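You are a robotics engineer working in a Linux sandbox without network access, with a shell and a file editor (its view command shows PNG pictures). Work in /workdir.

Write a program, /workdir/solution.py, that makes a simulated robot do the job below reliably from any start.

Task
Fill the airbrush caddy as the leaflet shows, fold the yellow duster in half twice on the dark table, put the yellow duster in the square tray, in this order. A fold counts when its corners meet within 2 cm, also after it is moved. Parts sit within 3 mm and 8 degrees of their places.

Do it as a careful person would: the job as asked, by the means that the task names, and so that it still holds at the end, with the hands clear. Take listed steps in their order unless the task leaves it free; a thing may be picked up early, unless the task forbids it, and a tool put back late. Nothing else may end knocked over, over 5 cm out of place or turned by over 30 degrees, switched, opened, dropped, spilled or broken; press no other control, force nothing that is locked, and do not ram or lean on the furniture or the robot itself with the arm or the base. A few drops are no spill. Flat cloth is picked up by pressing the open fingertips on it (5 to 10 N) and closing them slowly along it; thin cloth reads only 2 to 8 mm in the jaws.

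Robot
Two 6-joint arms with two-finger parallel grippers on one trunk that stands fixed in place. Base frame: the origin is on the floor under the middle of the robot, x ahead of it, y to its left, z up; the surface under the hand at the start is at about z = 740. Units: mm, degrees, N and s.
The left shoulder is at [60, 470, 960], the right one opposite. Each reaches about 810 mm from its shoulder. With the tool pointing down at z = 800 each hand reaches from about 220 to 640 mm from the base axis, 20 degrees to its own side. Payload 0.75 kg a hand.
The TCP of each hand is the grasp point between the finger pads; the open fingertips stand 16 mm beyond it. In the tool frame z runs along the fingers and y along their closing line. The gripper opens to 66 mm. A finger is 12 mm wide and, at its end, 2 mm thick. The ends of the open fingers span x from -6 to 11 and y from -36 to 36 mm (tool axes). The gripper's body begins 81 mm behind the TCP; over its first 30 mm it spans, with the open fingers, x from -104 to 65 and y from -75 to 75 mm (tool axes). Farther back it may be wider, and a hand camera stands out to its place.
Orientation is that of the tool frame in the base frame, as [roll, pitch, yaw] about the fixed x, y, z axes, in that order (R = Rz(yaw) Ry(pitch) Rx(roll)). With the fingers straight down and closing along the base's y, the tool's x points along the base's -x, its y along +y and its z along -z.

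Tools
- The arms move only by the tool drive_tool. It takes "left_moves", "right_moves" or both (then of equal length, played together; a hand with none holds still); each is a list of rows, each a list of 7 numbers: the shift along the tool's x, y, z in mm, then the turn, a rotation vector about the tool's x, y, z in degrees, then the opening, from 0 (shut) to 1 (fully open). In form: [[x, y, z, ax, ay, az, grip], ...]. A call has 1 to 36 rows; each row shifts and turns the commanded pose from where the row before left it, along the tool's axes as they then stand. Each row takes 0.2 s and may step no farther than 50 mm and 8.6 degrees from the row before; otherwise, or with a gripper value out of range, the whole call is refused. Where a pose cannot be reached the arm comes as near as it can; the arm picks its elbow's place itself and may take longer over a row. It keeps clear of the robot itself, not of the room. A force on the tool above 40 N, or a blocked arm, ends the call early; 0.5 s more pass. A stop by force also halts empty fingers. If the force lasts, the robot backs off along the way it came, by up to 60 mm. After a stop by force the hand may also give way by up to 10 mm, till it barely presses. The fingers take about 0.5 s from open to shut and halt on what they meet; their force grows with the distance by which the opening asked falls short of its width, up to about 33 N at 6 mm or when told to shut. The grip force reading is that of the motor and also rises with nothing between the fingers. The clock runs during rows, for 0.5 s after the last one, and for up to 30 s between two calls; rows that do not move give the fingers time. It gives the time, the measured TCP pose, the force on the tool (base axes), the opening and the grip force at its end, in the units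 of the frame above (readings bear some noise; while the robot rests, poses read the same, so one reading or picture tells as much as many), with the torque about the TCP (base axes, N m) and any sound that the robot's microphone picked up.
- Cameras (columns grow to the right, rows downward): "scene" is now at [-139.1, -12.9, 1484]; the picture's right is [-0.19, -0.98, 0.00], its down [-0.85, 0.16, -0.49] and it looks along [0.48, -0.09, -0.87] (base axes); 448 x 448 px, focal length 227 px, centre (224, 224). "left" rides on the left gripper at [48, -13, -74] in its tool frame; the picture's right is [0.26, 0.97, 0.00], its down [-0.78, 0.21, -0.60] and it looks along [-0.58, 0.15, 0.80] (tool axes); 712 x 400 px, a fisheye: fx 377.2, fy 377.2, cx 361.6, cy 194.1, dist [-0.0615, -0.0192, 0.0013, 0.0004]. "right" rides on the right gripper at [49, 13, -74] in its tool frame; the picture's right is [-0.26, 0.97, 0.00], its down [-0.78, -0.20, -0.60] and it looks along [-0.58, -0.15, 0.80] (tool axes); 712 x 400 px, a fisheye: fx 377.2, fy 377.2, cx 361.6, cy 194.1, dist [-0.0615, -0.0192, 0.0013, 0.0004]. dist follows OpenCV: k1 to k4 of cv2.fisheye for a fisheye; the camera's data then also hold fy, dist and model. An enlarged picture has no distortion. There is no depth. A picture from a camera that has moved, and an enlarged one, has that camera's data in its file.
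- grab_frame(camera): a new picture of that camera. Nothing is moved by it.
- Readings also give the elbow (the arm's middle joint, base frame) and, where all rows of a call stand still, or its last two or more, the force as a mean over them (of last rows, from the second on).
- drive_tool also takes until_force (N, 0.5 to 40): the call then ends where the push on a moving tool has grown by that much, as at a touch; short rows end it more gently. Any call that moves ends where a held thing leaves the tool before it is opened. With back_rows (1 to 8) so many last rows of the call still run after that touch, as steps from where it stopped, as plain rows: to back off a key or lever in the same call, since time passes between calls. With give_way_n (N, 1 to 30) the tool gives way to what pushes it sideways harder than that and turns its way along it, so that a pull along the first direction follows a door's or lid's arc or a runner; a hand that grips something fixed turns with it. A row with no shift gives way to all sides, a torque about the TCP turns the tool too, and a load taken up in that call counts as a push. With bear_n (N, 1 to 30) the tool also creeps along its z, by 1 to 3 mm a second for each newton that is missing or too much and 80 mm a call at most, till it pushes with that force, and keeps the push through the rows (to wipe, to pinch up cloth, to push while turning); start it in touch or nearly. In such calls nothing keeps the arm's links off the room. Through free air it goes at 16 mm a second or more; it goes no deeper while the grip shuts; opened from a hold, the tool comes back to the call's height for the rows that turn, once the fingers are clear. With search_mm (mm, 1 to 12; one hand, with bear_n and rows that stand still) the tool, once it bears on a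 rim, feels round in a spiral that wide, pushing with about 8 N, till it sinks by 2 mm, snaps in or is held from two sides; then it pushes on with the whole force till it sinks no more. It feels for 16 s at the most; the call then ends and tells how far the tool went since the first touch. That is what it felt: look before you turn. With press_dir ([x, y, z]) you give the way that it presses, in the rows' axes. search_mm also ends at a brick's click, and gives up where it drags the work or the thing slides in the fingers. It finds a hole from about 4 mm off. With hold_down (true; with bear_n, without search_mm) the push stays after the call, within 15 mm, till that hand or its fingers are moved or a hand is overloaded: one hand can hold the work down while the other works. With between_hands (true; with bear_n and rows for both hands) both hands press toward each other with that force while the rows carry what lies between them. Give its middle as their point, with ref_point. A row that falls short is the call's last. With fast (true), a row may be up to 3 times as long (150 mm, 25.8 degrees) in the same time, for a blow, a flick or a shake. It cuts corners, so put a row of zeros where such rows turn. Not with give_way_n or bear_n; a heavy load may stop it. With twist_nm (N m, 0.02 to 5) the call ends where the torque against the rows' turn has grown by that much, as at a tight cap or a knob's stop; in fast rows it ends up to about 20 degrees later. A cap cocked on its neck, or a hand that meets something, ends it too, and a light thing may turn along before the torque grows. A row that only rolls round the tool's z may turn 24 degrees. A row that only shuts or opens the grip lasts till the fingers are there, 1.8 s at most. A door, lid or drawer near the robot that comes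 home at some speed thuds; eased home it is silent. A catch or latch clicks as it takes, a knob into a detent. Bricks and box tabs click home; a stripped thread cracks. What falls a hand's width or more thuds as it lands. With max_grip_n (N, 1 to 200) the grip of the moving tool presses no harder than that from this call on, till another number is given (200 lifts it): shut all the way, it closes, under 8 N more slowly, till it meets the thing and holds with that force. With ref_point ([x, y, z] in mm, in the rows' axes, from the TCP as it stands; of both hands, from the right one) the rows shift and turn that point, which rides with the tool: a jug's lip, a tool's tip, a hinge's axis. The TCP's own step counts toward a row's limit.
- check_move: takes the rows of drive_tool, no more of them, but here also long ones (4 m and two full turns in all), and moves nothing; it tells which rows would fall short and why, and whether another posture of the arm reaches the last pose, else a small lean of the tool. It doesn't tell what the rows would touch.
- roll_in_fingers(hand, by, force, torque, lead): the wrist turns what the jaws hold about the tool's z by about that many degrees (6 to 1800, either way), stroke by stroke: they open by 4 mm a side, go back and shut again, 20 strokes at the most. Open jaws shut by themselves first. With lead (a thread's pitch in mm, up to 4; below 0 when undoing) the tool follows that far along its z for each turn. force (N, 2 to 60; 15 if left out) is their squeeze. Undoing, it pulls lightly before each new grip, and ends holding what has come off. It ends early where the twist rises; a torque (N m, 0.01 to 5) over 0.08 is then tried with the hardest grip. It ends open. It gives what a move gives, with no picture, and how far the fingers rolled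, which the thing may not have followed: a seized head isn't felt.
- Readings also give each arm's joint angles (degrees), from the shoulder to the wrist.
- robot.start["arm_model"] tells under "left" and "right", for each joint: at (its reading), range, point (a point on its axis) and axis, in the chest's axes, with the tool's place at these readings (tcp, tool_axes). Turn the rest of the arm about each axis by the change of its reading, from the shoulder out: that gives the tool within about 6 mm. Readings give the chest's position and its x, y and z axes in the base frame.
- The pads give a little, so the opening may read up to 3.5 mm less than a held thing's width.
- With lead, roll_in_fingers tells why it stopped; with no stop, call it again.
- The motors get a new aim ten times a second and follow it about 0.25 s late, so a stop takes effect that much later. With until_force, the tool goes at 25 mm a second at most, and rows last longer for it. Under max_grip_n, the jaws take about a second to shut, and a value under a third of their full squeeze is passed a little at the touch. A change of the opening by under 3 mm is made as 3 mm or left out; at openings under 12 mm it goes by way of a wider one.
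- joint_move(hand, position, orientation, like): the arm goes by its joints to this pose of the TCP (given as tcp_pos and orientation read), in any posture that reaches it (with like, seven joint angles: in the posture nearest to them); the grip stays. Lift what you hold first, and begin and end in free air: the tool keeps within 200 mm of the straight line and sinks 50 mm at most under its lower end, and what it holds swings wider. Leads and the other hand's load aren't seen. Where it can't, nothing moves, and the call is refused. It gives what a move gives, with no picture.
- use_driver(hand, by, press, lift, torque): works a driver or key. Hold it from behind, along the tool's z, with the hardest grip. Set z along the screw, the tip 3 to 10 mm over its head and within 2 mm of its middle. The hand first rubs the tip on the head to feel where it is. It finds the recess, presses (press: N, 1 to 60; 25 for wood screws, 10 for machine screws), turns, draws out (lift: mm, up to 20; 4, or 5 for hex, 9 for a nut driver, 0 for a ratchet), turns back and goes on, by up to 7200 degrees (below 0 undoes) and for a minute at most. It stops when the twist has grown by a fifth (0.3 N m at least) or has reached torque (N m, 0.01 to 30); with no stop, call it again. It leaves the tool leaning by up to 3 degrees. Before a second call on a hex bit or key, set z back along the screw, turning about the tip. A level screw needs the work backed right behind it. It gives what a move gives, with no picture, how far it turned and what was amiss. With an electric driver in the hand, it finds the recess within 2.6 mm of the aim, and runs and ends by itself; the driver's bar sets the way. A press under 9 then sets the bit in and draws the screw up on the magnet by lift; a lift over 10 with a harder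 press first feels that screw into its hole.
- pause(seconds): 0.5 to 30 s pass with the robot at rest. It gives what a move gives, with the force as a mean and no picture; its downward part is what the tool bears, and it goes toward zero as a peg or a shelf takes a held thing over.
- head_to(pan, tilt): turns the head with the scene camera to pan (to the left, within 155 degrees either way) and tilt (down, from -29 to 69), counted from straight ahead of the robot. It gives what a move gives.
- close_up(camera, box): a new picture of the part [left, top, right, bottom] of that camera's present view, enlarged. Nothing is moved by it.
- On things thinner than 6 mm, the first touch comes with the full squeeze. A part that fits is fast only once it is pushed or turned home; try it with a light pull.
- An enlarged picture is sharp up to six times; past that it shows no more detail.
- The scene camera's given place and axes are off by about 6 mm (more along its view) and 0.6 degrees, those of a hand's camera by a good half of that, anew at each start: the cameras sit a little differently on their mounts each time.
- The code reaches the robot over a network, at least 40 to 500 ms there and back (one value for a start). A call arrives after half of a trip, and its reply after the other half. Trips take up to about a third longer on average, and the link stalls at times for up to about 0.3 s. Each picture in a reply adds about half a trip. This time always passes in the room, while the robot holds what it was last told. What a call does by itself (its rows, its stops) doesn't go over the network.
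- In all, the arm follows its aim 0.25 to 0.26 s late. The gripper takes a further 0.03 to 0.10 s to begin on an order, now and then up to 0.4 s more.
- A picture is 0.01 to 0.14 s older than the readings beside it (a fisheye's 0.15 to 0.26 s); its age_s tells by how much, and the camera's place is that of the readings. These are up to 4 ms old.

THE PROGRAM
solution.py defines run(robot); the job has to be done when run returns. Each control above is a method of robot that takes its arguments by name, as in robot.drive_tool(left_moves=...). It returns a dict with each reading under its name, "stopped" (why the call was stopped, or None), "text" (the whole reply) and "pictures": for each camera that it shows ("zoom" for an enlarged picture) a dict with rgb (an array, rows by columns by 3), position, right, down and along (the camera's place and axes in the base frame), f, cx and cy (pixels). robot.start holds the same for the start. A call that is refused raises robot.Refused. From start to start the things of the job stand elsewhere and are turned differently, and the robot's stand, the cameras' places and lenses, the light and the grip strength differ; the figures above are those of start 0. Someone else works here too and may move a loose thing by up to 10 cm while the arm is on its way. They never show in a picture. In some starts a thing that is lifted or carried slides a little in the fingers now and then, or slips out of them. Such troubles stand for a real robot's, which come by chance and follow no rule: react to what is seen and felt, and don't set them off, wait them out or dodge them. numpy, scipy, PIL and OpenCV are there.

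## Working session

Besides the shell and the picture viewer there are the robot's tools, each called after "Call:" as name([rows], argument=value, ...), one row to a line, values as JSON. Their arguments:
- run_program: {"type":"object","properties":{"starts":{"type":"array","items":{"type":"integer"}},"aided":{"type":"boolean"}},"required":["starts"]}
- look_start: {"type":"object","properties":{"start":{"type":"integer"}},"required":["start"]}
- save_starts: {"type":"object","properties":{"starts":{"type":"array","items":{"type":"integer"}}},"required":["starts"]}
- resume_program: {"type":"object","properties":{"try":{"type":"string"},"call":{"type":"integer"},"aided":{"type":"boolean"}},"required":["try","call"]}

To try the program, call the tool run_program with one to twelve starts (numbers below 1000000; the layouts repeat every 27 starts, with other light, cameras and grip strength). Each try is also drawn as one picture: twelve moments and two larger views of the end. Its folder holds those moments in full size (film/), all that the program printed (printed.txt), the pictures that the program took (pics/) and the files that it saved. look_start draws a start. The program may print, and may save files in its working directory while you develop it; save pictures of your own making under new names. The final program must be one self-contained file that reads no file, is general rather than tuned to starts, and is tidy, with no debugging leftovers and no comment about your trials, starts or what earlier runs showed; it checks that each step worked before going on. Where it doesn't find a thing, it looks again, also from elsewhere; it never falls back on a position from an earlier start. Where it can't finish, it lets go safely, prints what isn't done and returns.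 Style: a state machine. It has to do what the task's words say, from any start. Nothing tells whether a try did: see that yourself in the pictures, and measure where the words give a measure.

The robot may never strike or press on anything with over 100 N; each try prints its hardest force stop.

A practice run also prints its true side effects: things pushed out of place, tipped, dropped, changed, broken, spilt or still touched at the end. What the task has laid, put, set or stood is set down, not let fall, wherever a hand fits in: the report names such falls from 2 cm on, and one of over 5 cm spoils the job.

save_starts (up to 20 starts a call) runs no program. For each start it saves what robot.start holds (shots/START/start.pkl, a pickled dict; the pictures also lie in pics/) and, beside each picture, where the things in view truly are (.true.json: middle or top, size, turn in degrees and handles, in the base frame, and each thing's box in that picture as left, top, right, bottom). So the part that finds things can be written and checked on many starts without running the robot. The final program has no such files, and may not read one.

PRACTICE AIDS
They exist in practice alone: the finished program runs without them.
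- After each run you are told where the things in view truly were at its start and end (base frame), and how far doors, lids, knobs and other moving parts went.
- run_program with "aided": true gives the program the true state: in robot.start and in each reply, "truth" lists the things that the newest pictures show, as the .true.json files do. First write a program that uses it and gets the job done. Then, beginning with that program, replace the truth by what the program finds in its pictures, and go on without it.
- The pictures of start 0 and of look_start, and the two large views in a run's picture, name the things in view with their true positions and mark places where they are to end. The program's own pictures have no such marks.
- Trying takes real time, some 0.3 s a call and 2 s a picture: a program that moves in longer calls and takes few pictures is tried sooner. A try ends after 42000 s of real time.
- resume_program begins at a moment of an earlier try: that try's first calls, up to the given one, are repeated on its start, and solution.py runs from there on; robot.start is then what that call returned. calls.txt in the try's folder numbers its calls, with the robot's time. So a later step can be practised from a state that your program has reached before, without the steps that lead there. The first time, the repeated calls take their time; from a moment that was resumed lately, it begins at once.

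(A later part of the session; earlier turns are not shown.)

Call:
run_program(starts=[4071,4103,4109,4143,4165,4210,4230,4247,4282,4312,4331,4357], aided=true)

```text
start 4071: the program ran to its end; ended at 479 s after 252 calls; force stops 7, the hardest at 56 N; side effects: none; picture: runs/031_start4071/film.png
truly, at the start (base frame, mm): airbrush middle [334.0, 358.0, 751.0], turned 14.0 degrees; red paint bottle middle [292.0, 48.0, 781.0], turned -133.0 degrees; yellow paint bottle middle [380.0, 257.0, 781.0], turned -73.0 degrees; blue paint bottle middle [314.0, 147.0, 781.0], turned 77.0 degrees; green paint bottle middle [492.0, 371.0, 752.0], turned 0.0 degrees; cleaner bottle middle [399.0, 126.0, 784.0], turned 5.0 degrees; large colour cup middle [505.0, -98.0, 756.0], turned -148.0 degrees; small colour cup middle [389.0, 190.0, 763.0], turned -154.0 degrees; moisture trap middle [454.0, 240.0, 772.0], turned 170.0 degrees; brass hose coupler middle [433.0, 330.0, 765.0], turned 128.0 degrees; nozzle pot middle [329.0, 234.0, 764.0], turned 174.0 degrees; needle oil bottle middle [453.0, 84.0, 771.0], turned -76.0 degrees; yellow duster middle [422.0, -124.0, 741.0], its own corners [[555.0, -260.0, 741.0], [559.0, 0.0, 741.0], [296.0, 7.0, 741.0], [292.0, -253.0, 741.0]], 100% lying open; dark table top [500.0, -100.0, 740.0], turned -90.0 degrees; square tray top [421.0, -395.0, 744.0], turned 90.0 degrees; airbrush project board middle [461.0, 190.0, 745.0], turned -90.0 degrees
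truly, at the end (base frame, mm): airbrush middle [334.0, 358.0, 751.0], turned 14.0 degrees; red paint bottle middle [292.0, 48.0, 781.0], turned -133.0 degrees; yellow paint bottle middle [380.0, 257.0, 781.0], turned -73.0 degrees; blue paint bottle middle [314.0, 147.0, 781.0], turned 77.0 degrees; green paint bottle middle [492.0, 371.0, 752.0], turned 0.0 degrees; cleaner bottle middle [399.0, 126.0, 784.0], turned 5.0 degrees; large colour cup middle [556.0, 287.0, 774.0], turned -17.0 degrees; small colour cup middle [389.0, 190.0, 763.0], turned -154.0 degrees; moisture trap middle [454.0, 240.0, 772.0], turned 170.0 degrees; brass hose coupler middle [433.0, 330.0, 765.0], turned 128.0 degrees; nozzle pot middle [329.0, 234.0, 764.0], turned 174.0 degrees; needle oil bottle middle [453.0, 84.0, 771.0], turned -76.0 degrees; yellow duster middle [375.0, -90.0, 749.0], its own corners [[443.0, -145.0, 741.0], [355.0, -113.0, 747.0], [473.0, -130.0, 750.0], [407.0, -160.0, 741.0]], 28% lying open; dark table top [500.0, -100.0, 740.0], turned -90.0 degrees; square tray top [421.0, -395.0, 744.0], turned 90.0 degrees; square tray middle [421.0, -395.0, 751.0], turned -90.0 degrees
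Not done: the duster is rumpled; the airbrush is not in the caddy; the moisture trap is not in the caddy; the small colour cup is not in the caddy; the large colour cup is not in the caddy; the needle oil bottle is not in the caddy; the nozzle pot is not in the caddy; the brass hose coupler is not in the caddy; the cleaner bottle is not in the caddy; the green paint bottle is not in the caddy; the blue paint bottle is not in the caddy; the yellow paint bottle is not in the caddy; the red paint bottle is not in the caddy

start 4103: the program ran to its end; ended at 771 s after 403 calls; force stops 23, the hardest at 63 N; side effects: duster on the floor; picture: runs/031_start4103/film.png
truly, at the start (base frame, mm): airbrush middle [417.0, 230.0, 756.0], turned -90.0 degrees; red paint bottle middle [573.0, 12.0, 772.0], turned -130.0 degrees; yellow paint bottle middle [621.0, 388.0, 781.0], turned 115.0 degrees; blue paint bottle middle [528.0, 238.0, 781.0], turned 51.0 degrees; green paint bottle middle [486.0, 429.0, 752.0], turned 178.0 degrees; cleaner bottle middle [415.0, 341.0, 784.0], turned 108.0 degrees; large colour cup middle [582.0, 94.0, 765.0], turned -2.0 degrees; small colour cup middle [360.0, 271.0, 753.0], turned -69.0 degrees; moisture trap middle [548.0, 283.0, 772.0], turned 30.0 degrees; brass hose coupler middle [491.0, 186.0, 765.0], turned -95.0 degrees; nozzle pot middle [519.0, 327.0, 764.0], turned 64.0 degrees; needle oil bottle middle [421.0, 118.0, 771.0], turned 38.0 degrees; yellow duster middle [534.0, -97.0, 741.0], its own corners [[667.0, -233.0, 741.0], [671.0, 27.0, 741.0], [408.0, 35.0, 741.0], [404.0, -225.0, 741.0]], 100% lying open; dark table top [600.0, -50.0, 740.0], turned -90.0 degrees; square tray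 top [521.0, -345.0, 744.0], turned 90.0 degrees; airbrush project board middle [561.0, 240.0, 745.0], turned -90.0 degrees
truly, at the end (base frame, mm): airbrush middle [417.0, 230.0, 756.0], turned -90.0 degrees; red paint bottle middle [702.0, 282.0, 790.0], turned -120.0 degrees; yellow paint bottle middle [621.0, 388.0, 781.0], turned 115.0 degrees; blue paint bottle middle [528.0, 238.0, 781.0], turned 51.0 degrees; green paint bottle middle [486.0, 429.0, 752.0], turned 178.0 degrees; cleaner bottle middle [415.0, 341.0, 784.0], turned 108.0 degrees; large colour cup middle [582.0, 94.0, 765.0], turned -2.0 degrees; small colour cup middle [360.0, 271.0, 753.0], turned -69.0 degrees; moisture trap middle [548.0, 283.0, 772.0], turned 30.0 degrees; brass hose coupler middle [491.0, 186.0, 765.0], turned -95.0 degrees; nozzle pot middle [519.0, 327.0, 764.0], turned 64.0 degrees; needle oil bottle middle [421.0, 118.0, 771.0], turned 38.0 degrees; yellow duster middle [356.0, -71.0, 11.0], its own corners [[249.0, -83.0, 1.0], [488.0, -118.0, 10.0], [408.0, -116.0, 1.0], [324.0, -167.0, 30.0]], 35% lying open; dark table top [600.0, -50.0, 740.0], turned -90.0 degrees; square tray top [521.0, -345.0, 744.0], turned 90.0 degrees; square tray middle [521.0, -345.0, 751.0], turned -90.0 degrees
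Not done: only one layer is in the fingers; the airbrush is not in the caddy; the moisture trap is not in the caddy; the small colour cup is not in the caddy; the large colour cup is not in the caddy; the needle oil bottle is not in the caddy; the nozzle pot is not in the caddy; the brass hose coupler is not in the caddy; the cleaner bottle is not in the caddy; the green paint bottle is not in the caddy; the blue paint bottle is not in the caddy; the yellow paint bottle is not in the caddy; the red paint bottle is not in the caddy

start 4109: the program ran to its end; ended at 673 s after 309 calls; force stops 6, the hardest at 54 N; side effects: none; picture: runs/031_start4109/film.png
truly, at the start (base frame, mm): airbrush middle [417.0, 280.0, 756.0], turned -90.0 degrees; red paint bottle middle [481.0, 232.0, 781.0], turned -90.0 degrees; yellow paint bottle middle [514.0, 471.0, 752.0], turned 0.0 degrees; blue paint bottle middle [514.0, 158.0, 781.0], turned -157.0 degrees; green paint bottle middle [533.0, 372.0, 781.0], turned -19.0 degrees; cleaner bottle middle [528.0, 244.0, 784.0], turned -23.0 degrees; large colour cup middle [417.0, 156.0, 765.0], turned 58.0 degrees; small colour cup middle [508.0, 62.0, 754.0], turned 93.0 degrees; moisture trap middle [519.0, -6.0, 763.0], turned -55.0 degrees; brass hose coupler middle [418.0, 435.0, 765.0], turned 90.0 degrees; nozzle pot middle [366.0, 432.0, 754.0], turned 104.0 degrees; needle oil bottle middle [353.0, 299.0, 761.0], turned 44.0 degrees; yellow duster middle [522.0, -23.0, 741.0], its own corners [[655.0, -160.0, 741.0], [659.0, 101.0, 741.0], [396.0, 108.0, 741.0], [392.0, -153.0, 741.0]], 100% lying open; dark table top [599.0, 0.0, 740.0], turned -90.0 degrees; square tray top [521.0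, -295.0, 744.0], turned 90.0 degrees; airbrush project board middle [561.0, 290.0, 745.0], turned -90.0 degrees
truly, at the end (base frame, mm): airbrush middle [417.0, 280.0, 756.0], turned -90.0 degrees; red paint bottle middle [481.0, 232.0, 781.0], turned -90.0 degrees; yellow paint bottle middle [514.0, 471.0, 752.0], turned 0.0 degrees; blue paint bottle middle [514.0, 158.0, 781.0], turned -157.0 degrees; green paint bottle middle [533.0, 372.0, 781.0], turned -19.0 degrees; cleaner bottle middle [528.0, 244.0, 784.0], turned -23.0 degrees; large colour cup middle [417.0, 156.0, 765.0], turned 58.0 degrees; small colour cup middle [656.0, 345.0, 772.0], turned 93.0 degrees; moisture trap middle [655.0, 305.0, 781.0], turned 85.0 degrees; brass hose coupler middle [418.0, 435.0, 765.0], turned 90.0 degrees; nozzle pot middle [366.0, 432.0, 754.0], turned 104.0 degrees; needle oil bottle middle [353.0, 299.0, 761.0], turned 44.0 degrees; yellow duster middle [518.0, -302.0, 751.0], its own corners [[573.0, -235.0, 745.0], [569.0, -250.0, 749.0], [555.0, -215.0, 751.0], [595.0, -267.0, 745.0]], 29% lying open; dark table top [599.0, 0.0, 740.0], turned -90.0 degrees; square tray top [521.0, -295.0, 744.0], turned 90.0 degrees; square tray middle [521.0, -295.0, 751.0], turned -90.0 degrees
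Not done: the airbrush is not in the caddy; the moisture trap is not in the caddy; the small colour cup is not in the caddy; the large colour cup is not in the caddy; the needle oil bottle is not in the caddy; the nozzle pot is not in the caddy; the brass hose coupler is not in the caddy; the cleaner bottle is not in the caddy; the green paint bottle is not in the caddy; the blue paint bottle is not in the caddy; the yellow paint bottle is not in the caddy; the red paint bottle is not in the caddy

start 4143: the program ran to its end; ended at 880 s after 424 calls; force stops 24, the hardest at 53 N; side effects: none; picture: runs/031_start4143/film.png
truly, at the start (base frame, mm): airbrush middle [317.0, 280.0, 756.0], turned -90.0 degrees; red paint bottle middle [391.0, 379.0, 781.0], turned 141.0 degrees; yellow paint bottle middle [347.0, 387.0, 781.0], turned -83.0 degrees; blue paint bottle middle [443.0, 371.0, 781.0], turned -36.0 degrees; green paint bottle middle [380.0, 314.0, 781.0], turned -179.0 degrees; cleaner bottle middle [317.0, 162.0, 784.0], turned -107.0 degrees; large colour cup middle [392.0, 258.0, 765.0], turned 36.0 degrees; small colour cup middle [474.0, 15.0, 754.0], turned -45.0 degrees; moisture trap middle [485.0, 67.0, 763.0], turned 167.0 degrees; brass hose coupler middle [261.0, 223.0, 755.0], turned -148.0 degrees; nozzle pot middle [349.0, 429.0, 764.0], turned -155.0 degrees; needle oil bottle middle [527.0, 453.0, 761.0], turned -162.0 degrees; yellow duster middle [422.0, -24.0, 741.0], its own corners [[555.0, -160.0, 741.0], [559.0, 100.0, 741.0], [296.0, 107.0, 741.0], [292.0, -153.0, 741.0]], 100% lying open; dark table top [500.0, 0.0, 740.0], turned -90.0 degrees; square tray top [421.0, -295.0, 744.0], turned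 90.0 degrees; airbrush project board middle [461.0, 290.0, 745.0], turned -90.0 degrees
truly, at the end (base frame, mm): airbrush middle [317.0, 280.0, 756.0], turned -90.0 degrees; red paint bottle middle [391.0, 379.0, 781.0], turned 141.0 degrees; yellow paint bottle middle [347.0, 387.0, 781.0], turned -83.0 degrees; blue paint bottle middle [443.0, 371.0, 781.0], turned -36.0 degrees; green paint bottle middle [380.0, 314.0, 781.0], turned -179.0 degrees; cleaner bottle middle [317.0, 162.0, 784.0], turned -107.0 degrees; large colour cup middle [392.0, 258.0, 765.0], turned 36.0 degrees; small colour cup middle [555.0, 345.0, 772.0], turned -4.0 degrees; moisture trap middle [555.0, 305.0, 781.0], turned -172.0 degrees; brass hose coupler middle [261.0, 223.0, 755.0], turned -148.0 degrees; nozzle pot middle [349.0, 429.0, 764.0], turned -155.0 degrees; needle oil bottle middle [527.0, 453.0, 761.0], turned -162.0 degrees; yellow duster middle [371.0, -113.0, 744.0], its own corners [[506.0, -168.0, 741.0], [252.0, -168.0, 741.0], [248.0, -178.0, 740.0], [499.0, -171.0, 746.0]], 51% lying open; dark table top [500.0, 0.0, 740.0], turned -90.0 degrees; square tray top [421.0, -295.0, 744.0], turned 90.0 degrees; square tray middle [421.0, -295.0, 751.0], turned -90.0 degrees
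Not done: only one layer is in the fingers; the airbrush is not in the caddy; the moisture trap is not in the caddy; the small colour cup is not in the caddy; the large colour cup is not in the caddy; the needle oil bottle is not in the caddy; the nozzle pot is not in the caddy; the brass hose coupler is not in the caddy; the cleaner bottle is not in the caddy; the green paint bottle is not in the caddy; the blue paint bottle is not in the caddy; the yellow paint bottle is not in the caddy; the red paint bottle is not in the caddy

start 4165: the program ran to its end; ended at 519 s after 208 calls; force stops 0; side effects: none; picture: runs/031_start4165/film.png
truly, at the start (base frame, mm): airbrush middle [387.0, 36.0, 748.0], turned -140.0 degrees; red paint bottle middle [313.0, 197.0, 771.0], turned -145.0 degrees; yellow paint bottle middle [427.0, 422.0, 752.0], turned -171.0 degrees; blue paint bottle middle [465.0, 172.0, 781.0], turned 89.0 degrees; green paint bottle middle [376.0, 189.0, 781.0], turned 54.0 degrees; cleaner bottle middle [352.0, 329.0, 784.0], turned 166.0 degrees; small colour cup middle [474.0, 211.0, 763.0], turned 28.0 degrees; moisture trap middle [413.0, 262.0, 772.0], turned 71.0 degrees; brass hose coupler middle [308.0, 360.0, 755.0], turned 180.0 degrees; nozzle pot middle [418.0, 209.0, 764.0], turned 82.0 degrees; yellow duster middle [472.0, -74.0, 741.0], its own corners [[605.0, -210.0, 741.0], [609.0, 50.0, 741.0], [346.0, 57.0, 741.0], [342.0, -203.0, 741.0]], 100% lying open; dark table top [550.0, -50.0, 740.0], turned -90.0 degrees; square tray top [471.0, -345.0, 744.0], turned 90.0 degrees; square tray middle [471.0, -345.0, 751.0], turned -90.0 degrees; airbrush project board middle [511.0, 240.0, 745.0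], turned -90.0 degrees; caddy leaflet middle [694.0, -162.0, 885.0], turned -90.0 degrees
truly, at the end (base frame, mm): airbrush middle [552.0, 239.0, 765.0], turned -90.0 degrees; red paint bottle middle [313.0, 197.0, 771.0], turned -145.0 degrees; yellow paint bottle middle [427.0, 422.0, 752.0], turned -171.0 degrees; blue paint bottle middle [465.0, 172.0, 781.0], turned 89.0 degrees; green paint bottle middle [376.0, 189.0, 781.0], turned 54.0 degrees; cleaner bottle middle [352.0, 329.0, 784.0], turned 166.0 degrees; small colour cup middle [474.0, 211.0, 763.0], turned 28.0 degrees; moisture trap middle [413.0, 262.0, 772.0], turned 71.0 degrees; brass hose coupler middle [308.0, 360.0, 755.0], turned 180.0 degrees; nozzle pot middle [418.0, 209.0, 764.0], turned 82.0 degrees; yellow duster middle [466.0, -357.0, 749.0], its own corners [[394.0, -304.0, 745.0], [402.0, -292.0, 745.0], [398.0, -297.0, 748.0], [400.0, -318.0, 745.0]], 28% lying open; dark table top [550.0, -50.0, 740.0], turned -90.0 degrees; square tray top [471.0, -345.0, 744.0], turned 90.0 degrees; square tray middle [471.0, -345.0, 751.0], turned -90.0 degrees
Not done: the airbrush is not in the caddy; the moisture trap is not in the caddy; the small colour cup is not in the caddy; the large colour cup is not in the caddy; the needle oil bottle is not in the caddy; the nozzle pot is not in the caddy; the brass hose coupler is not in the caddy; the cleaner bottle is not in the caddy; the green paint bottle is not in the caddy; the blue paint bottle is not in the caddy; the yellow paint bottle is not in the caddy; the red paint bottle is not in the caddy

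start 4210: the program ran to its end; ended at 751 s after 346 calls; force stops 17, the hardest at 51 N; side effects: duster on the floor; picture: runs/031_start4210/film.png
truly, at the start (base frame, mm): airbrush middle [302.0, 326.0, 746.0], turned 95.0 degrees; red paint bottle middle [475.0, 193.0, 781.0], turned 64.0 degrees; yellow paint bottle middle [472.0, -15.0, 772.0], turned -87.0 degrees; blue paint bottle middle [362.0, 118.0, 781.0], turned -155.0 degrees; green paint bottle middle [416.0, 430.0, 752.0], turned 173.0 degrees; cleaner bottle middle [317.0, 182.0, 774.0], turned -72.0 degrees; large colour cup middle [529.0, 20.0, 756.0], turned 122.0 degrees; small colour cup middle [450.0, 409.0, 753.0], turned 41.0 degrees; moisture trap middle [425.0, 354.0, 772.0], turned 108.0 degrees; brass hose coupler middle [431.0, 225.0, 765.0], turned 178.0 degrees; nozzle pot middle [439.0, 130.0, 764.0], turned -43.0 degrees; needle oil bottle middle [489.0, 348.0, 771.0], turned -113.0 degrees; yellow duster middle [472.0, -74.0, 741.0], its own corners [[605.0, -210.0, 741.0], [609.0, 50.0, 741.0], [346.0, 57.0, 741.0], [342.0, -203.0, 741.0]], 100% lying open; dark table top [550.0, -50.0, 740.0], turned -90.0 degrees; square tray top [471.0, -345.0, 744.0], turned 90.0 degrees; airbrush project board middle [511.0, 240.0, 745.0], turned -90.0 degrees
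truly, at the end (base frame, mm): airbrush middle [302.0, 326.0, 746.0], turned 95.0 degrees; red paint bottle middle [475.0, 193.0, 781.0], turned 63.0 degrees; yellow paint bottle middle [652.0, 235.0, 790.0], turned -57.0 degrees; blue paint bottle middle [362.0, 118.0, 781.0], turned -155.0 degrees; green paint bottle middle [416.0, 430.0, 752.0], turned 173.0 degrees; cleaner bottle middle [317.0, 182.0, 774.0], turned -72.0 degrees; large colour cup middle [604.0, 338.0, 774.0], turned -87.0 degrees; small colour cup middle [450.0, 409.0, 753.0], turned 41.0 degrees; moisture trap middle [425.0, 354.0, 772.0], turned 108.0 degrees; brass hose coupler middle [431.0, 225.0, 765.0], turned 178.0 degrees; nozzle pot middle [439.0, 130.0, 764.0], turned -43.0 degrees; needle oil bottle middle [489.0, 348.0, 771.0], turned -113.0 degrees; yellow duster middle [327.0, -83.0, 7.0], its own corners [[300.0, -180.0, 2.0], [429.0, -161.0, 6.0], [366.0, -150.0, 1.0], [202.0, -107.0, 3.0]], 40% lying open; dark table top [550.0, -50.0, 740.0], turned -90.0 degrees; square tray top [471.0, -345.0, 744.0], turned 90.0 degrees; square tray middle [471.0, -345.0, 751.0], turned -90.0 degrees
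Not done: only one layer is in the fingers; the airbrush is not in the caddy; the moisture trap is not in the caddy; the small colour cup is not in the caddy; the large colour cup is not in the caddy; the needle oil bottle is not in the caddy; the nozzle pot is not in the caddy; the brass hose coupler is not in the caddy; the cleaner bottle is not in the caddy; the green paint bottle is not in the caddy; the blue paint bottle is not in the caddy; the yellow paint bottle is not in the caddy; the red paint bottle is not in the caddy

start 4230: the program ran to its end; ended at 434 s after 208 calls; force stops 1, the hardest at 42 N; side effects: none; picture: runs/031_start4230/film.png
truly, at the start (base frame, mm): airbrush middle [317.0, 330.0, 756.0], turned -90.0 degrees; red paint bottle middle [480.0, 43.0, 772.0], turned -36.0 degrees; yellow paint bottle middle [273.0, 446.0, 771.0], turned -77.0 degrees; blue paint bottle middle [278.0, 490.0, 771.0], turned 6.0 degrees; green paint bottle middle [381.0, 398.0, 781.0], turned -90.0 degrees; cleaner bottle middle [395.0, 286.0, 784.0], turned 175.0 degrees; large colour cup middle [421.0, 218.0, 765.0], turned -87.0 degrees; moisture trap middle [450.0, 417.0, 772.0], turned -36.0 degrees; brass hose coupler middle [301.0, 208.0, 765.0], turned 42.0 degrees; needle oil bottle middle [323.0, 489.0, 771.0], turned -45.0 degrees; yellow duster middle [422.0, 26.0, 741.0], its own corners [[555.0, -110.0, 741.0], [559.0, 150.0, 741.0], [296.0, 157.0, 741.0], [292.0, -103.0, 741.0]], 100% lying open; dark table top [500.0, 50.0, 740.0], turned -90.0 degrees; square tray top [421.0, -245.0, 744.0], turned 90.0 degrees; airbrush project board middle [461.0, 340.0, 745.0], turned -90.0 degrees; square tray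 middle [421.0, -245.0, 751.0], turned -90.0 degrees; caddy leaflet middle [648.0, -99.0, 885.0], turned -89.0 degrees
truly, at the end (base frame, mm): airbrush middle [317.0, 330.0, 756.0], turned -90.0 degrees; red paint bottle middle [602.0, 383.0, 790.0], turned -6.0 degrees; yellow paint bottle middle [273.0, 446.0, 771.0], turned -77.0 degrees; blue paint bottle middle [278.0, 490.0, 771.0], turned 6.0 degrees; green paint bottle middle [381.0, 398.0, 781.0], turned -90.0 degrees; cleaner bottle middle [395.0, 286.0, 784.0], turned 175.0 degrees; large colour cup middle [421.0, 218.0, 765.0], turned -87.0 degrees; moisture trap middle [450.0, 417.0, 772.0], turned -36.0 degrees; brass hose coupler middle [301.0, 208.0, 765.0], turned 42.0 degrees; needle oil bottle middle [323.0, 489.0, 771.0], turned -45.0 degrees; yellow duster middle [420.0, -235.0, 751.0], its own corners [[480.0, -167.0, 745.0], [478.0, -187.0, 755.0], [478.0, -165.0, 749.0], [484.0, -181.0, 745.0]], 27% lying open; dark table top [500.0, 50.0, 740.0], turned -90.0 degrees; square tray top [421.0, -245.0, 744.0], turned 90.0 degrees; airbrush project board middle [461.0, 340.0, 745.0], turned -90.0 degrees; airbrush caddy middle [552.0, 340.0, 760.0], turned -90.0 degrees; square tray middle [421.0, -245.0, 751.0], turned -90.0 degrees
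Not done: the airbrush is not in the caddy; the moisture trap is not in the caddy; the small colour cup is not in the caddy; the large colour cup is not in the caddy; the needle oil bottle is not in the caddy; the nozzle pot is not in the caddy; the brass hose coupler is not in the caddy; the cleaner bottle is not in the caddy; the green paint bottle is not in the caddy; the blue paint bottle is not in the caddy; the yellow paint bottle is not in the caddy; the red paint bottle is not in the caddy

start 4247: the program ran to its end; ended at 586 s after 287 calls; force stops 9, the hardest at 51 N; side effects: duster on the floor; picture: runs/031_start4247/film.png
truly, at the start (base frame, mm): airbrush middle [375.0, 286.0, 749.0], turned -106.0 degrees; red paint bottle middle [473.0, 459.0, 781.0], turned 117.0 degrees; yellow paint bottle middle [490.0, 392.0, 781.0], turned 104.0 degrees; blue paint bottle middle [367.0, 432.0, 771.0], turned -125.0 degrees; green paint bottle middle [496.0, 218.0, 781.0], turned 61.0 degrees; cleaner bottle middle [451.0, 127.0, 775.0], turned -111.0 degrees; large colour cup middle [609.0, 507.0, 759.0], turned 78.0 degrees; small colour cup middle [548.0, 417.0, 763.0], turned -55.0 degrees; moisture trap middle [571.0, 115.0, 763.0], turned 170.0 degrees; brass hose coupler middle [413.0, 400.0, 765.0], turned 34.0 degrees; needle oil bottle middle [395.0, 485.0, 771.0], turned -95.0 degrees; yellow duster middle [522.0, 26.0, 741.0], its own corners [[655.0, -110.0, 741.0], [659.0, 150.0, 741.0], [396.0, 157.0, 741.0], [392.0, -103.0, 741.0]], 100% lying open; dark table top [600.0, 50.0, 740.0], turned -90.0 degrees; square tray top [521.0, -245.0, 744.0], turned 90.0 degrees; airbrush project board middle [561.0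, 340.0, 745.0], turned -90.0 degrees; airbrush caddy middle [652.0, 340.0, 760.0], turned -90.0 degrees
truly, at the end (base frame, mm): airbrush middle [375.0, 286.0, 749.0], turned -106.0 degrees; red paint bottle middle [473.0, 459.0, 781.0], turned 117.0 degrees; yellow paint bottle middle [490.0, 392.0, 781.0], turned 104.0 degrees; blue paint bottle middle [367.0, 432.0, 771.0], turned -125.0 degrees; green paint bottle middle [496.0, 218.0, 781.0], turned 61.0 degrees; cleaner bottle middle [701.0, 434.0, 793.0], turned -51.0 degrees; large colour cup middle [609.0, 507.0, 759.0], turned 78.0 degrees; small colour cup middle [548.0, 417.0, 763.0], turned -55.0 degrees; brass hose coupler middle [413.0, 400.0, 765.0], turned 34.0 degrees; needle oil bottle middle [395.0, 485.0, 771.0], turned -95.0 degrees; yellow duster middle [373.0, 8.0, 8.0], its own corners [[418.0, -87.0, 1.0], [510.0, 4.0, 9.0], [403.0, -44.0, 1.0], [295.0, -87.0, 1.0]], 42% lying open; dark table top [600.0, 50.0, 740.0], turned -90.0 degrees; square tray top [521.0, -245.0, 744.0], turned 90.0 degrees; airbrush project board middle [561.0, 340.0, 745.0], turned -90.0 degrees
Not done: only one layer is in the fingers; the airbrush is not in the caddy; the moisture trap is not in the caddy; the small colour cup is not in the caddy; the large colour cup is not in the caddy; the needle oil bottle is not in the caddy; the nozzle pot is not in the caddy; the brass hose coupler is not in the caddy; the cleaner bottle is not in the caddy; the green paint bottle is not in the caddy; the blue paint bottle is not in the caddy; the yellow paint bottle is not in the caddy; the red paint bottle is not in the caddy

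start 4282: the program ran to its end; ended at 467 s after 230 calls; force stops 1, the hardest at 47 N; side effects: none; picture: runs/031_start4282/film.png
truly, at the start (base frame, mm): airbrush middle [367.0, 180.0, 756.0], turned -90.0 degrees; red paint bottle middle [464.0, 151.0, 781.0], turned 56.0 degrees; yellow paint bottle middle [417.0, 138.0, 781.0], turned 158.0 degrees; blue paint bottle middle [484.0, 235.0, 781.0], turned -47.0 degrees; green paint bottle middle [324.0, -27.0, 771.0], turned -138.0 degrees; cleaner bottle middle [439.0, -41.0, 775.0], turned 8.0 degrees; large colour cup middle [359.0, 323.0, 765.0], turned 8.0 degrees; small colour cup middle [427.0, 87.0, 763.0], turned -70.0 degrees; moisture trap middle [458.0, -88.0, 763.0], turned -7.0 degrees; brass hose coupler middle [474.0, 354.0, 755.0], turned 0.0 degrees; nozzle pot middle [462.0, 294.0, 764.0], turned 111.0 degrees; needle oil bottle middle [313.0, 296.0, 761.0], turned -19.0 degrees; yellow duster middle [476.0, -144.0, 741.0], its own corners [[611.0, -278.0, 741.0], [611.0, -18.0, 741.0], [349.0, -14.0, 741.0], [348.0, -274.0, 741.0]], 100% lying open; dark table top [550.0, -100.0, 740.0], turned -90.0 degrees; square tray top [471.0, -395.0, 744.0], turned 90.0 degrees; airbrush project board middle [511.0, 190.0, 745.0], turned -90.0 degrees
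truly, at the end (base frame, mm): airbrush middle [367.0, 180.0, 756.0], turned -90.0 degrees; red paint bottle middle [464.0, 151.0, 781.0], turned 56.0 degrees; yellow paint bottle middle [417.0, 138.0, 781.0], turned 158.0 degrees; blue paint bottle middle [484.0, 235.0, 781.0], turned -47.0 degrees; green paint bottle middle [651.0, 92.0, 790.0], turned -39.0 degrees; cleaner bottle middle [652.0, 284.0, 793.0], turned 37.0 degrees; large colour cup middle [359.0, 323.0, 765.0], turned 8.0 degrees; small colour cup middle [427.0, 87.0, 763.0], turned -70.0 degrees; moisture trap middle [605.0, 205.0, 781.0], turned 102.0 degrees; brass hose coupler middle [474.0, 354.0, 755.0], turned 0.0 degrees; nozzle pot middle [462.0, 294.0, 764.0], turned 111.0 degrees; needle oil bottle middle [313.0, 296.0, 761.0], turned -19.0 degrees; yellow duster middle [462.0, -399.0, 750.0], its own corners [[509.0, -314.0, 745.0], [522.0, -345.0, 753.0], [507.0, -328.0, 752.0], [507.0, -329.0, 747.0]], 27% lying open; dark table top [550.0, -100.0, 740.0], turned -90.0 degrees; square tray top [471.0, -395.0, 744.0], turned 90.0 degrees; square tray middle [471.0, -395.0, 751.0], turned -90.0 degrees
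Not done: the airbrush is not in the caddy; the moisture trap is not in the caddy; the small colour cup is not in the caddy; the large colour cup is not in the caddy; the needle oil bottle is not in the caddy; the nozzle pot is not in the caddy; the brass hose coupler is not in the caddy; the cleaner bottle is not in the caddy; the green paint bottle is not in the caddy; the blue paint bottle is not in the caddy; the yellow paint bottle is not in the caddy; the red paint bottle is not in the caddy

start 4312: the program ran to its end; ended at 671 s after 300 calls; force stops 16, the hardest at 54 N; side effects: duster on the floor; picture: runs/031_start4312/film.png
truly, at the start (base frame, mm): airbrush middle [417.0, 180.0, 756.0], turned -90.0 degrees; red paint bottle middle [465.0, 139.0, 781.0], turned 94.0 degrees; yellow paint bottle middle [445.0, 298.0, 781.0], turned 5.0 degrees; blue paint bottle middle [528.0, 315.0, 781.0], turned -70.0 degrees; green paint bottle middle [412.0, 371.0, 752.0], turned -1.0 degrees; cleaner bottle middle [535.0, 138.0, 784.0], turned -141.0 degrees; large colour cup middle [410.0, 56.0, 765.0], turned 92.0 degrees; small colour cup middle [509.0, 227.0, 763.0], turned 170.0 degrees; moisture trap middle [584.0, -70.0, 763.0], turned -74.0 degrees; nozzle pot middle [516.0, -22.0, 755.0], turned 132.0 degrees; needle oil bottle middle [553.0, 356.0, 761.0], turned -17.0 degrees; yellow duster middle [522.0, -123.0, 741.0], its own corners [[655.0, -260.0, 741.0], [659.0, 1.0, 741.0], [396.0, 8.0, 741.0], [392.0, -253.0, 741.0]], 100% lying open; dark table top [600.0, -100.0, 740.0], turned -90.0 degrees; square tray top [521.0, -395.0, 744.0], turned 90.0 degrees; airbrush project board middle [561.0, 190.0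, 745.0], turned -90.0 degrees; airbrush caddy middle [652.0, 190.0, 760.0], turned -90.0 degrees
truly, at the end (base frame, mm): airbrush middle [417.0, 180.0, 756.0], turned -90.0 degrees; red paint bottle middle [465.0, 139.0, 781.0], turned 94.0 degrees; yellow paint bottle middle [445.0, 298.0, 781.0], turned 5.0 degrees; blue paint bottle middle [528.0, 315.0, 781.0], turned -70.0 degrees; green paint bottle middle [412.0, 371.0, 752.0], turned -1.0 degrees; cleaner bottle middle [535.0, 138.0, 784.0], turned -141.0 degrees; large colour cup middle [410.0, 56.0, 765.0], turned 92.0 degrees; small colour cup middle [509.0, 227.0, 763.0], turned 170.0 degrees; moisture trap middle [479.0, 89.0, 772.0], turned -84.0 degrees; brass hose coupler middle [524.0, 59.0, 765.0], turned -93.0 degrees; needle oil bottle middle [553.0, 356.0, 761.0], turned -17.0 degrees; yellow duster middle [397.0, -88.0, 15.0], its own corners [[435.0, -131.0, 3.0], [461.0, -166.0, 9.0], [382.0, -117.0, 1.0], [363.0, -179.0, 1.0]], 29% lying open; dark table top [600.0, -100.0, 740.0], turned -90.0 degrees; square tray top [521.0, -395.0, 744.0], turned 90.0 degrees; square tray middle [521.0, -395.0, 751.0], turned -90.0 degrees
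Not done: only one layer is in the fingers; the airbrush is not in the caddy; the moisture trap is not in the caddy; the small colour cup is not in the caddy; the large colour cup is not in the caddy; the needle oil bottle is not in the caddy; the nozzle pot is not in the caddy; the brass hose coupler is not in the caddy; the cleaner bottle is not in the caddy; the green paint bottle is not in the caddy; the blue paint bottle is not in the caddy; the yellow paint bottle is not in the caddy; the red paint bottle is not in the caddy

start 4331: the program ran to its end; ended at 570 s after 275 calls; force stops 4, the hardest at 54 N; side effects: none; picture: runs/031_start4331/film.png
truly, at the start (base frame, mm): airbrush middle [417.0, 280.0, 756.0], turned -90.0 degrees; red paint bottle middle [481.0, 341.0, 781.0], turned -172.0 degrees; yellow paint bottle middle [540.0, 427.0, 781.0], turned -89.0 degrees; blue paint bottle middle [514.0, 163.0, 781.0], turned -106.0 degrees; green paint bottle middle [473.0, 277.0, 781.0], turned 43.0 degrees; cleaner bottle middle [402.0, 422.0, 784.0], turned -4.0 degrees; large colour cup middle [415.0, 141.0, 765.0], turned 93.0 degrees; small colour cup middle [359.0, 381.0, 748.0], turned -90.0 degrees; moisture trap middle [545.0, 377.0, 772.0], turned 58.0 degrees; brass hose coupler middle [589.0, 28.0, 756.0], turned -141.0 degrees; nozzle pot middle [364.0, 314.0, 754.0], turned 160.0 degrees; needle oil bottle middle [553.0, 79.0, 762.0], turned -44.0 degrees; yellow duster middle [522.0, -24.0, 741.0], its own corners [[655.0, -160.0, 741.0], [659.0, 100.0, 741.0], [396.0, 107.0, 741.0], [392.0, -153.0, 741.0]], 100% lying open; dark table top [600.0, 0.0, 740.0], turned -90.0 degrees; square tray top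 [521.0, -295.0, 744.0], turned 90.0 degrees; airbrush project board middle [561.0, 290.0, 745.0], turned -90.0 degrees
truly, at the end (base frame, mm): airbrush middle [417.0, 280.0, 756.0], turned -90.0 degrees; red paint bottle middle [481.0, 341.0, 781.0], turned -172.0 degrees; yellow paint bottle middle [540.0, 427.0, 781.0], turned -89.0 degrees; blue paint bottle middle [514.0, 163.0, 781.0], turned -106.0 degrees; green paint bottle middle [473.0, 277.0, 781.0], turned 43.0 degrees; cleaner bottle middle [402.0, 422.0, 784.0], turned -4.0 degrees; large colour cup middle [655.0, 387.0, 774.0], turned 123.0 degrees; small colour cup middle [359.0, 381.0, 748.0], turned -90.0 degrees; moisture trap middle [545.0, 377.0, 772.0], turned 58.0 degrees; brass hose coupler middle [656.0, 265.0, 774.0], turned -111.0 degrees; nozzle pot middle [364.0, 314.0, 754.0], turned 160.0 degrees; needle oil bottle middle [656.0, 188.0, 780.0], turned -55.0 degrees; yellow duster middle [515.0, -283.0, 751.0], its own corners [[578.0, -225.0, 745.0], [560.0, -221.0, 762.0], [568.0, -200.0, 748.0], [579.0, -235.0, 747.0]], 27% lying open; dark table top [600.0, 0.0, 740.0], turned -90.0 degrees; square tray top [521.0, -295.0, 744.0], turned 90.0 degrees; square tray middle [521.0, -295.0, 751.0], turned -90.0 degrees
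Not done: the airbrush is not in the caddy; the moisture trap is not in the caddy; the small colour cup is not in the caddy; the large colour cup is not in the caddy; the needle oil bottle is not in the caddy; the nozzle pot is not in the caddy; the brass hose coupler is not in the caddy; the cleaner bottle is not in the caddy; the green paint bottle is not in the caddy; the blue paint bottle is not in the caddy; the yellow paint bottle is not in the caddy; the red paint bottle is not in the caddy

start 4357: the program ran to its end; ended at 744 s after 415 calls; force stops 14, the hardest at 58 N; side effects: duster on the floor; picture: runs/031_start4357/film.png
truly, at the start (base frame, mm): airbrush middle [382.0, 193.0, 756.0], turned -118.0 degrees; red paint bottle middle [507.0, 251.0, 781.0], turned 44.0 degrees; yellow paint bottle middle [602.0, 337.0, 781.0], turned -176.0 degrees; blue paint bottle middle [496.0, 127.0, 781.0], turned 51.0 degrees; green paint bottle middle [395.0, 87.0, 781.0], turned 95.0 degrees; cleaner bottle middle [460.0, 47.0, 784.0], turned 172.0 degrees; large colour cup middle [542.0, 115.0, 765.0], turned -14.0 degrees; small colour cup middle [454.0, -10.0, 755.0], turned -6.0 degrees; moisture trap middle [529.0, 201.0, 772.0], turned 10.0 degrees; brass hose coupler middle [488.0, -34.0, 756.0], turned 163.0 degrees; nozzle pot middle [610.0, 24.0, 754.0], turned -1.0 degrees; needle oil bottle middle [410.0, 329.0, 771.0], turned 127.0 degrees; yellow duster middle [522.0, -124.0, 741.0], its own corners [[655.0, -260.0, 741.0], [659.0, 0.0, 741.0], [396.0, 7.0, 741.0], [392.0, -253.0, 741.0]], 100% lying open; dark table top [600.0, -100.0, 740.0], turned -90.0 degrees; square tray top [521.0, -395.0, 744.0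], turned 90.0 degrees; airbrush project board middle [561.0, 190.0, 745.0], turned -90.0 degrees
truly, at the end (base frame, mm): airbrush middle [382.0, 193.0, 756.0], turned -118.0 degrees; red paint bottle middle [507.0, 251.0, 781.0], turned 44.0 degrees; yellow paint bottle middle [602.0, 337.0, 781.0], turned -176.0 degrees; blue paint bottle middle [496.0, 127.0, 781.0], turned 51.0 degrees; green paint bottle middle [395.0, 87.0, 781.0], turned 95.0 degrees; cleaner bottle middle [703.0, 284.0, 793.0], turned 142.0 degrees; large colour cup middle [542.0, 115.0, 765.0], turned -14.0 degrees; moisture trap middle [529.0, 201.0, 772.0], turned 10.0 degrees; nozzle pot middle [657.0, 127.0, 773.0], turned -3.0 degrees; needle oil bottle middle [410.0, 329.0, 771.0], turned 127.0 degrees; yellow duster middle [353.0, -42.0, 13.0], its own corners [[402.0, -81.0, 5.0], [440.0, -111.0, 1.0], [351.0, -75.0, 1.0], [347.0, -131.0, 16.0]], 30% lying open; dark table top [600.0, -100.0, 740.0], turned -90.0 degrees; square tray top [521.0, -395.0, 744.0], turned 90.0 degrees; square tray middle [521.0, -395.0, 751.0], turned -90.0 degrees
Not done: only one layer is in the fingers; the airbrush is not in the caddy; the moisture trap is not in the caddy; the small colour cup is not in the caddy; the large colour cup is not in the caddy; the needle oil bottle is not in the caddy; the nozzle pot is not in the caddy; the brass hose coupler is not in the caddy; the cleaner bottle is not in the caddy; the green paint bottle is not in the caddy; the blue paint bottle is not in the caddy; the yellow paint bottle is not in the caddy; the red paint bottle is not in the caddy
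```

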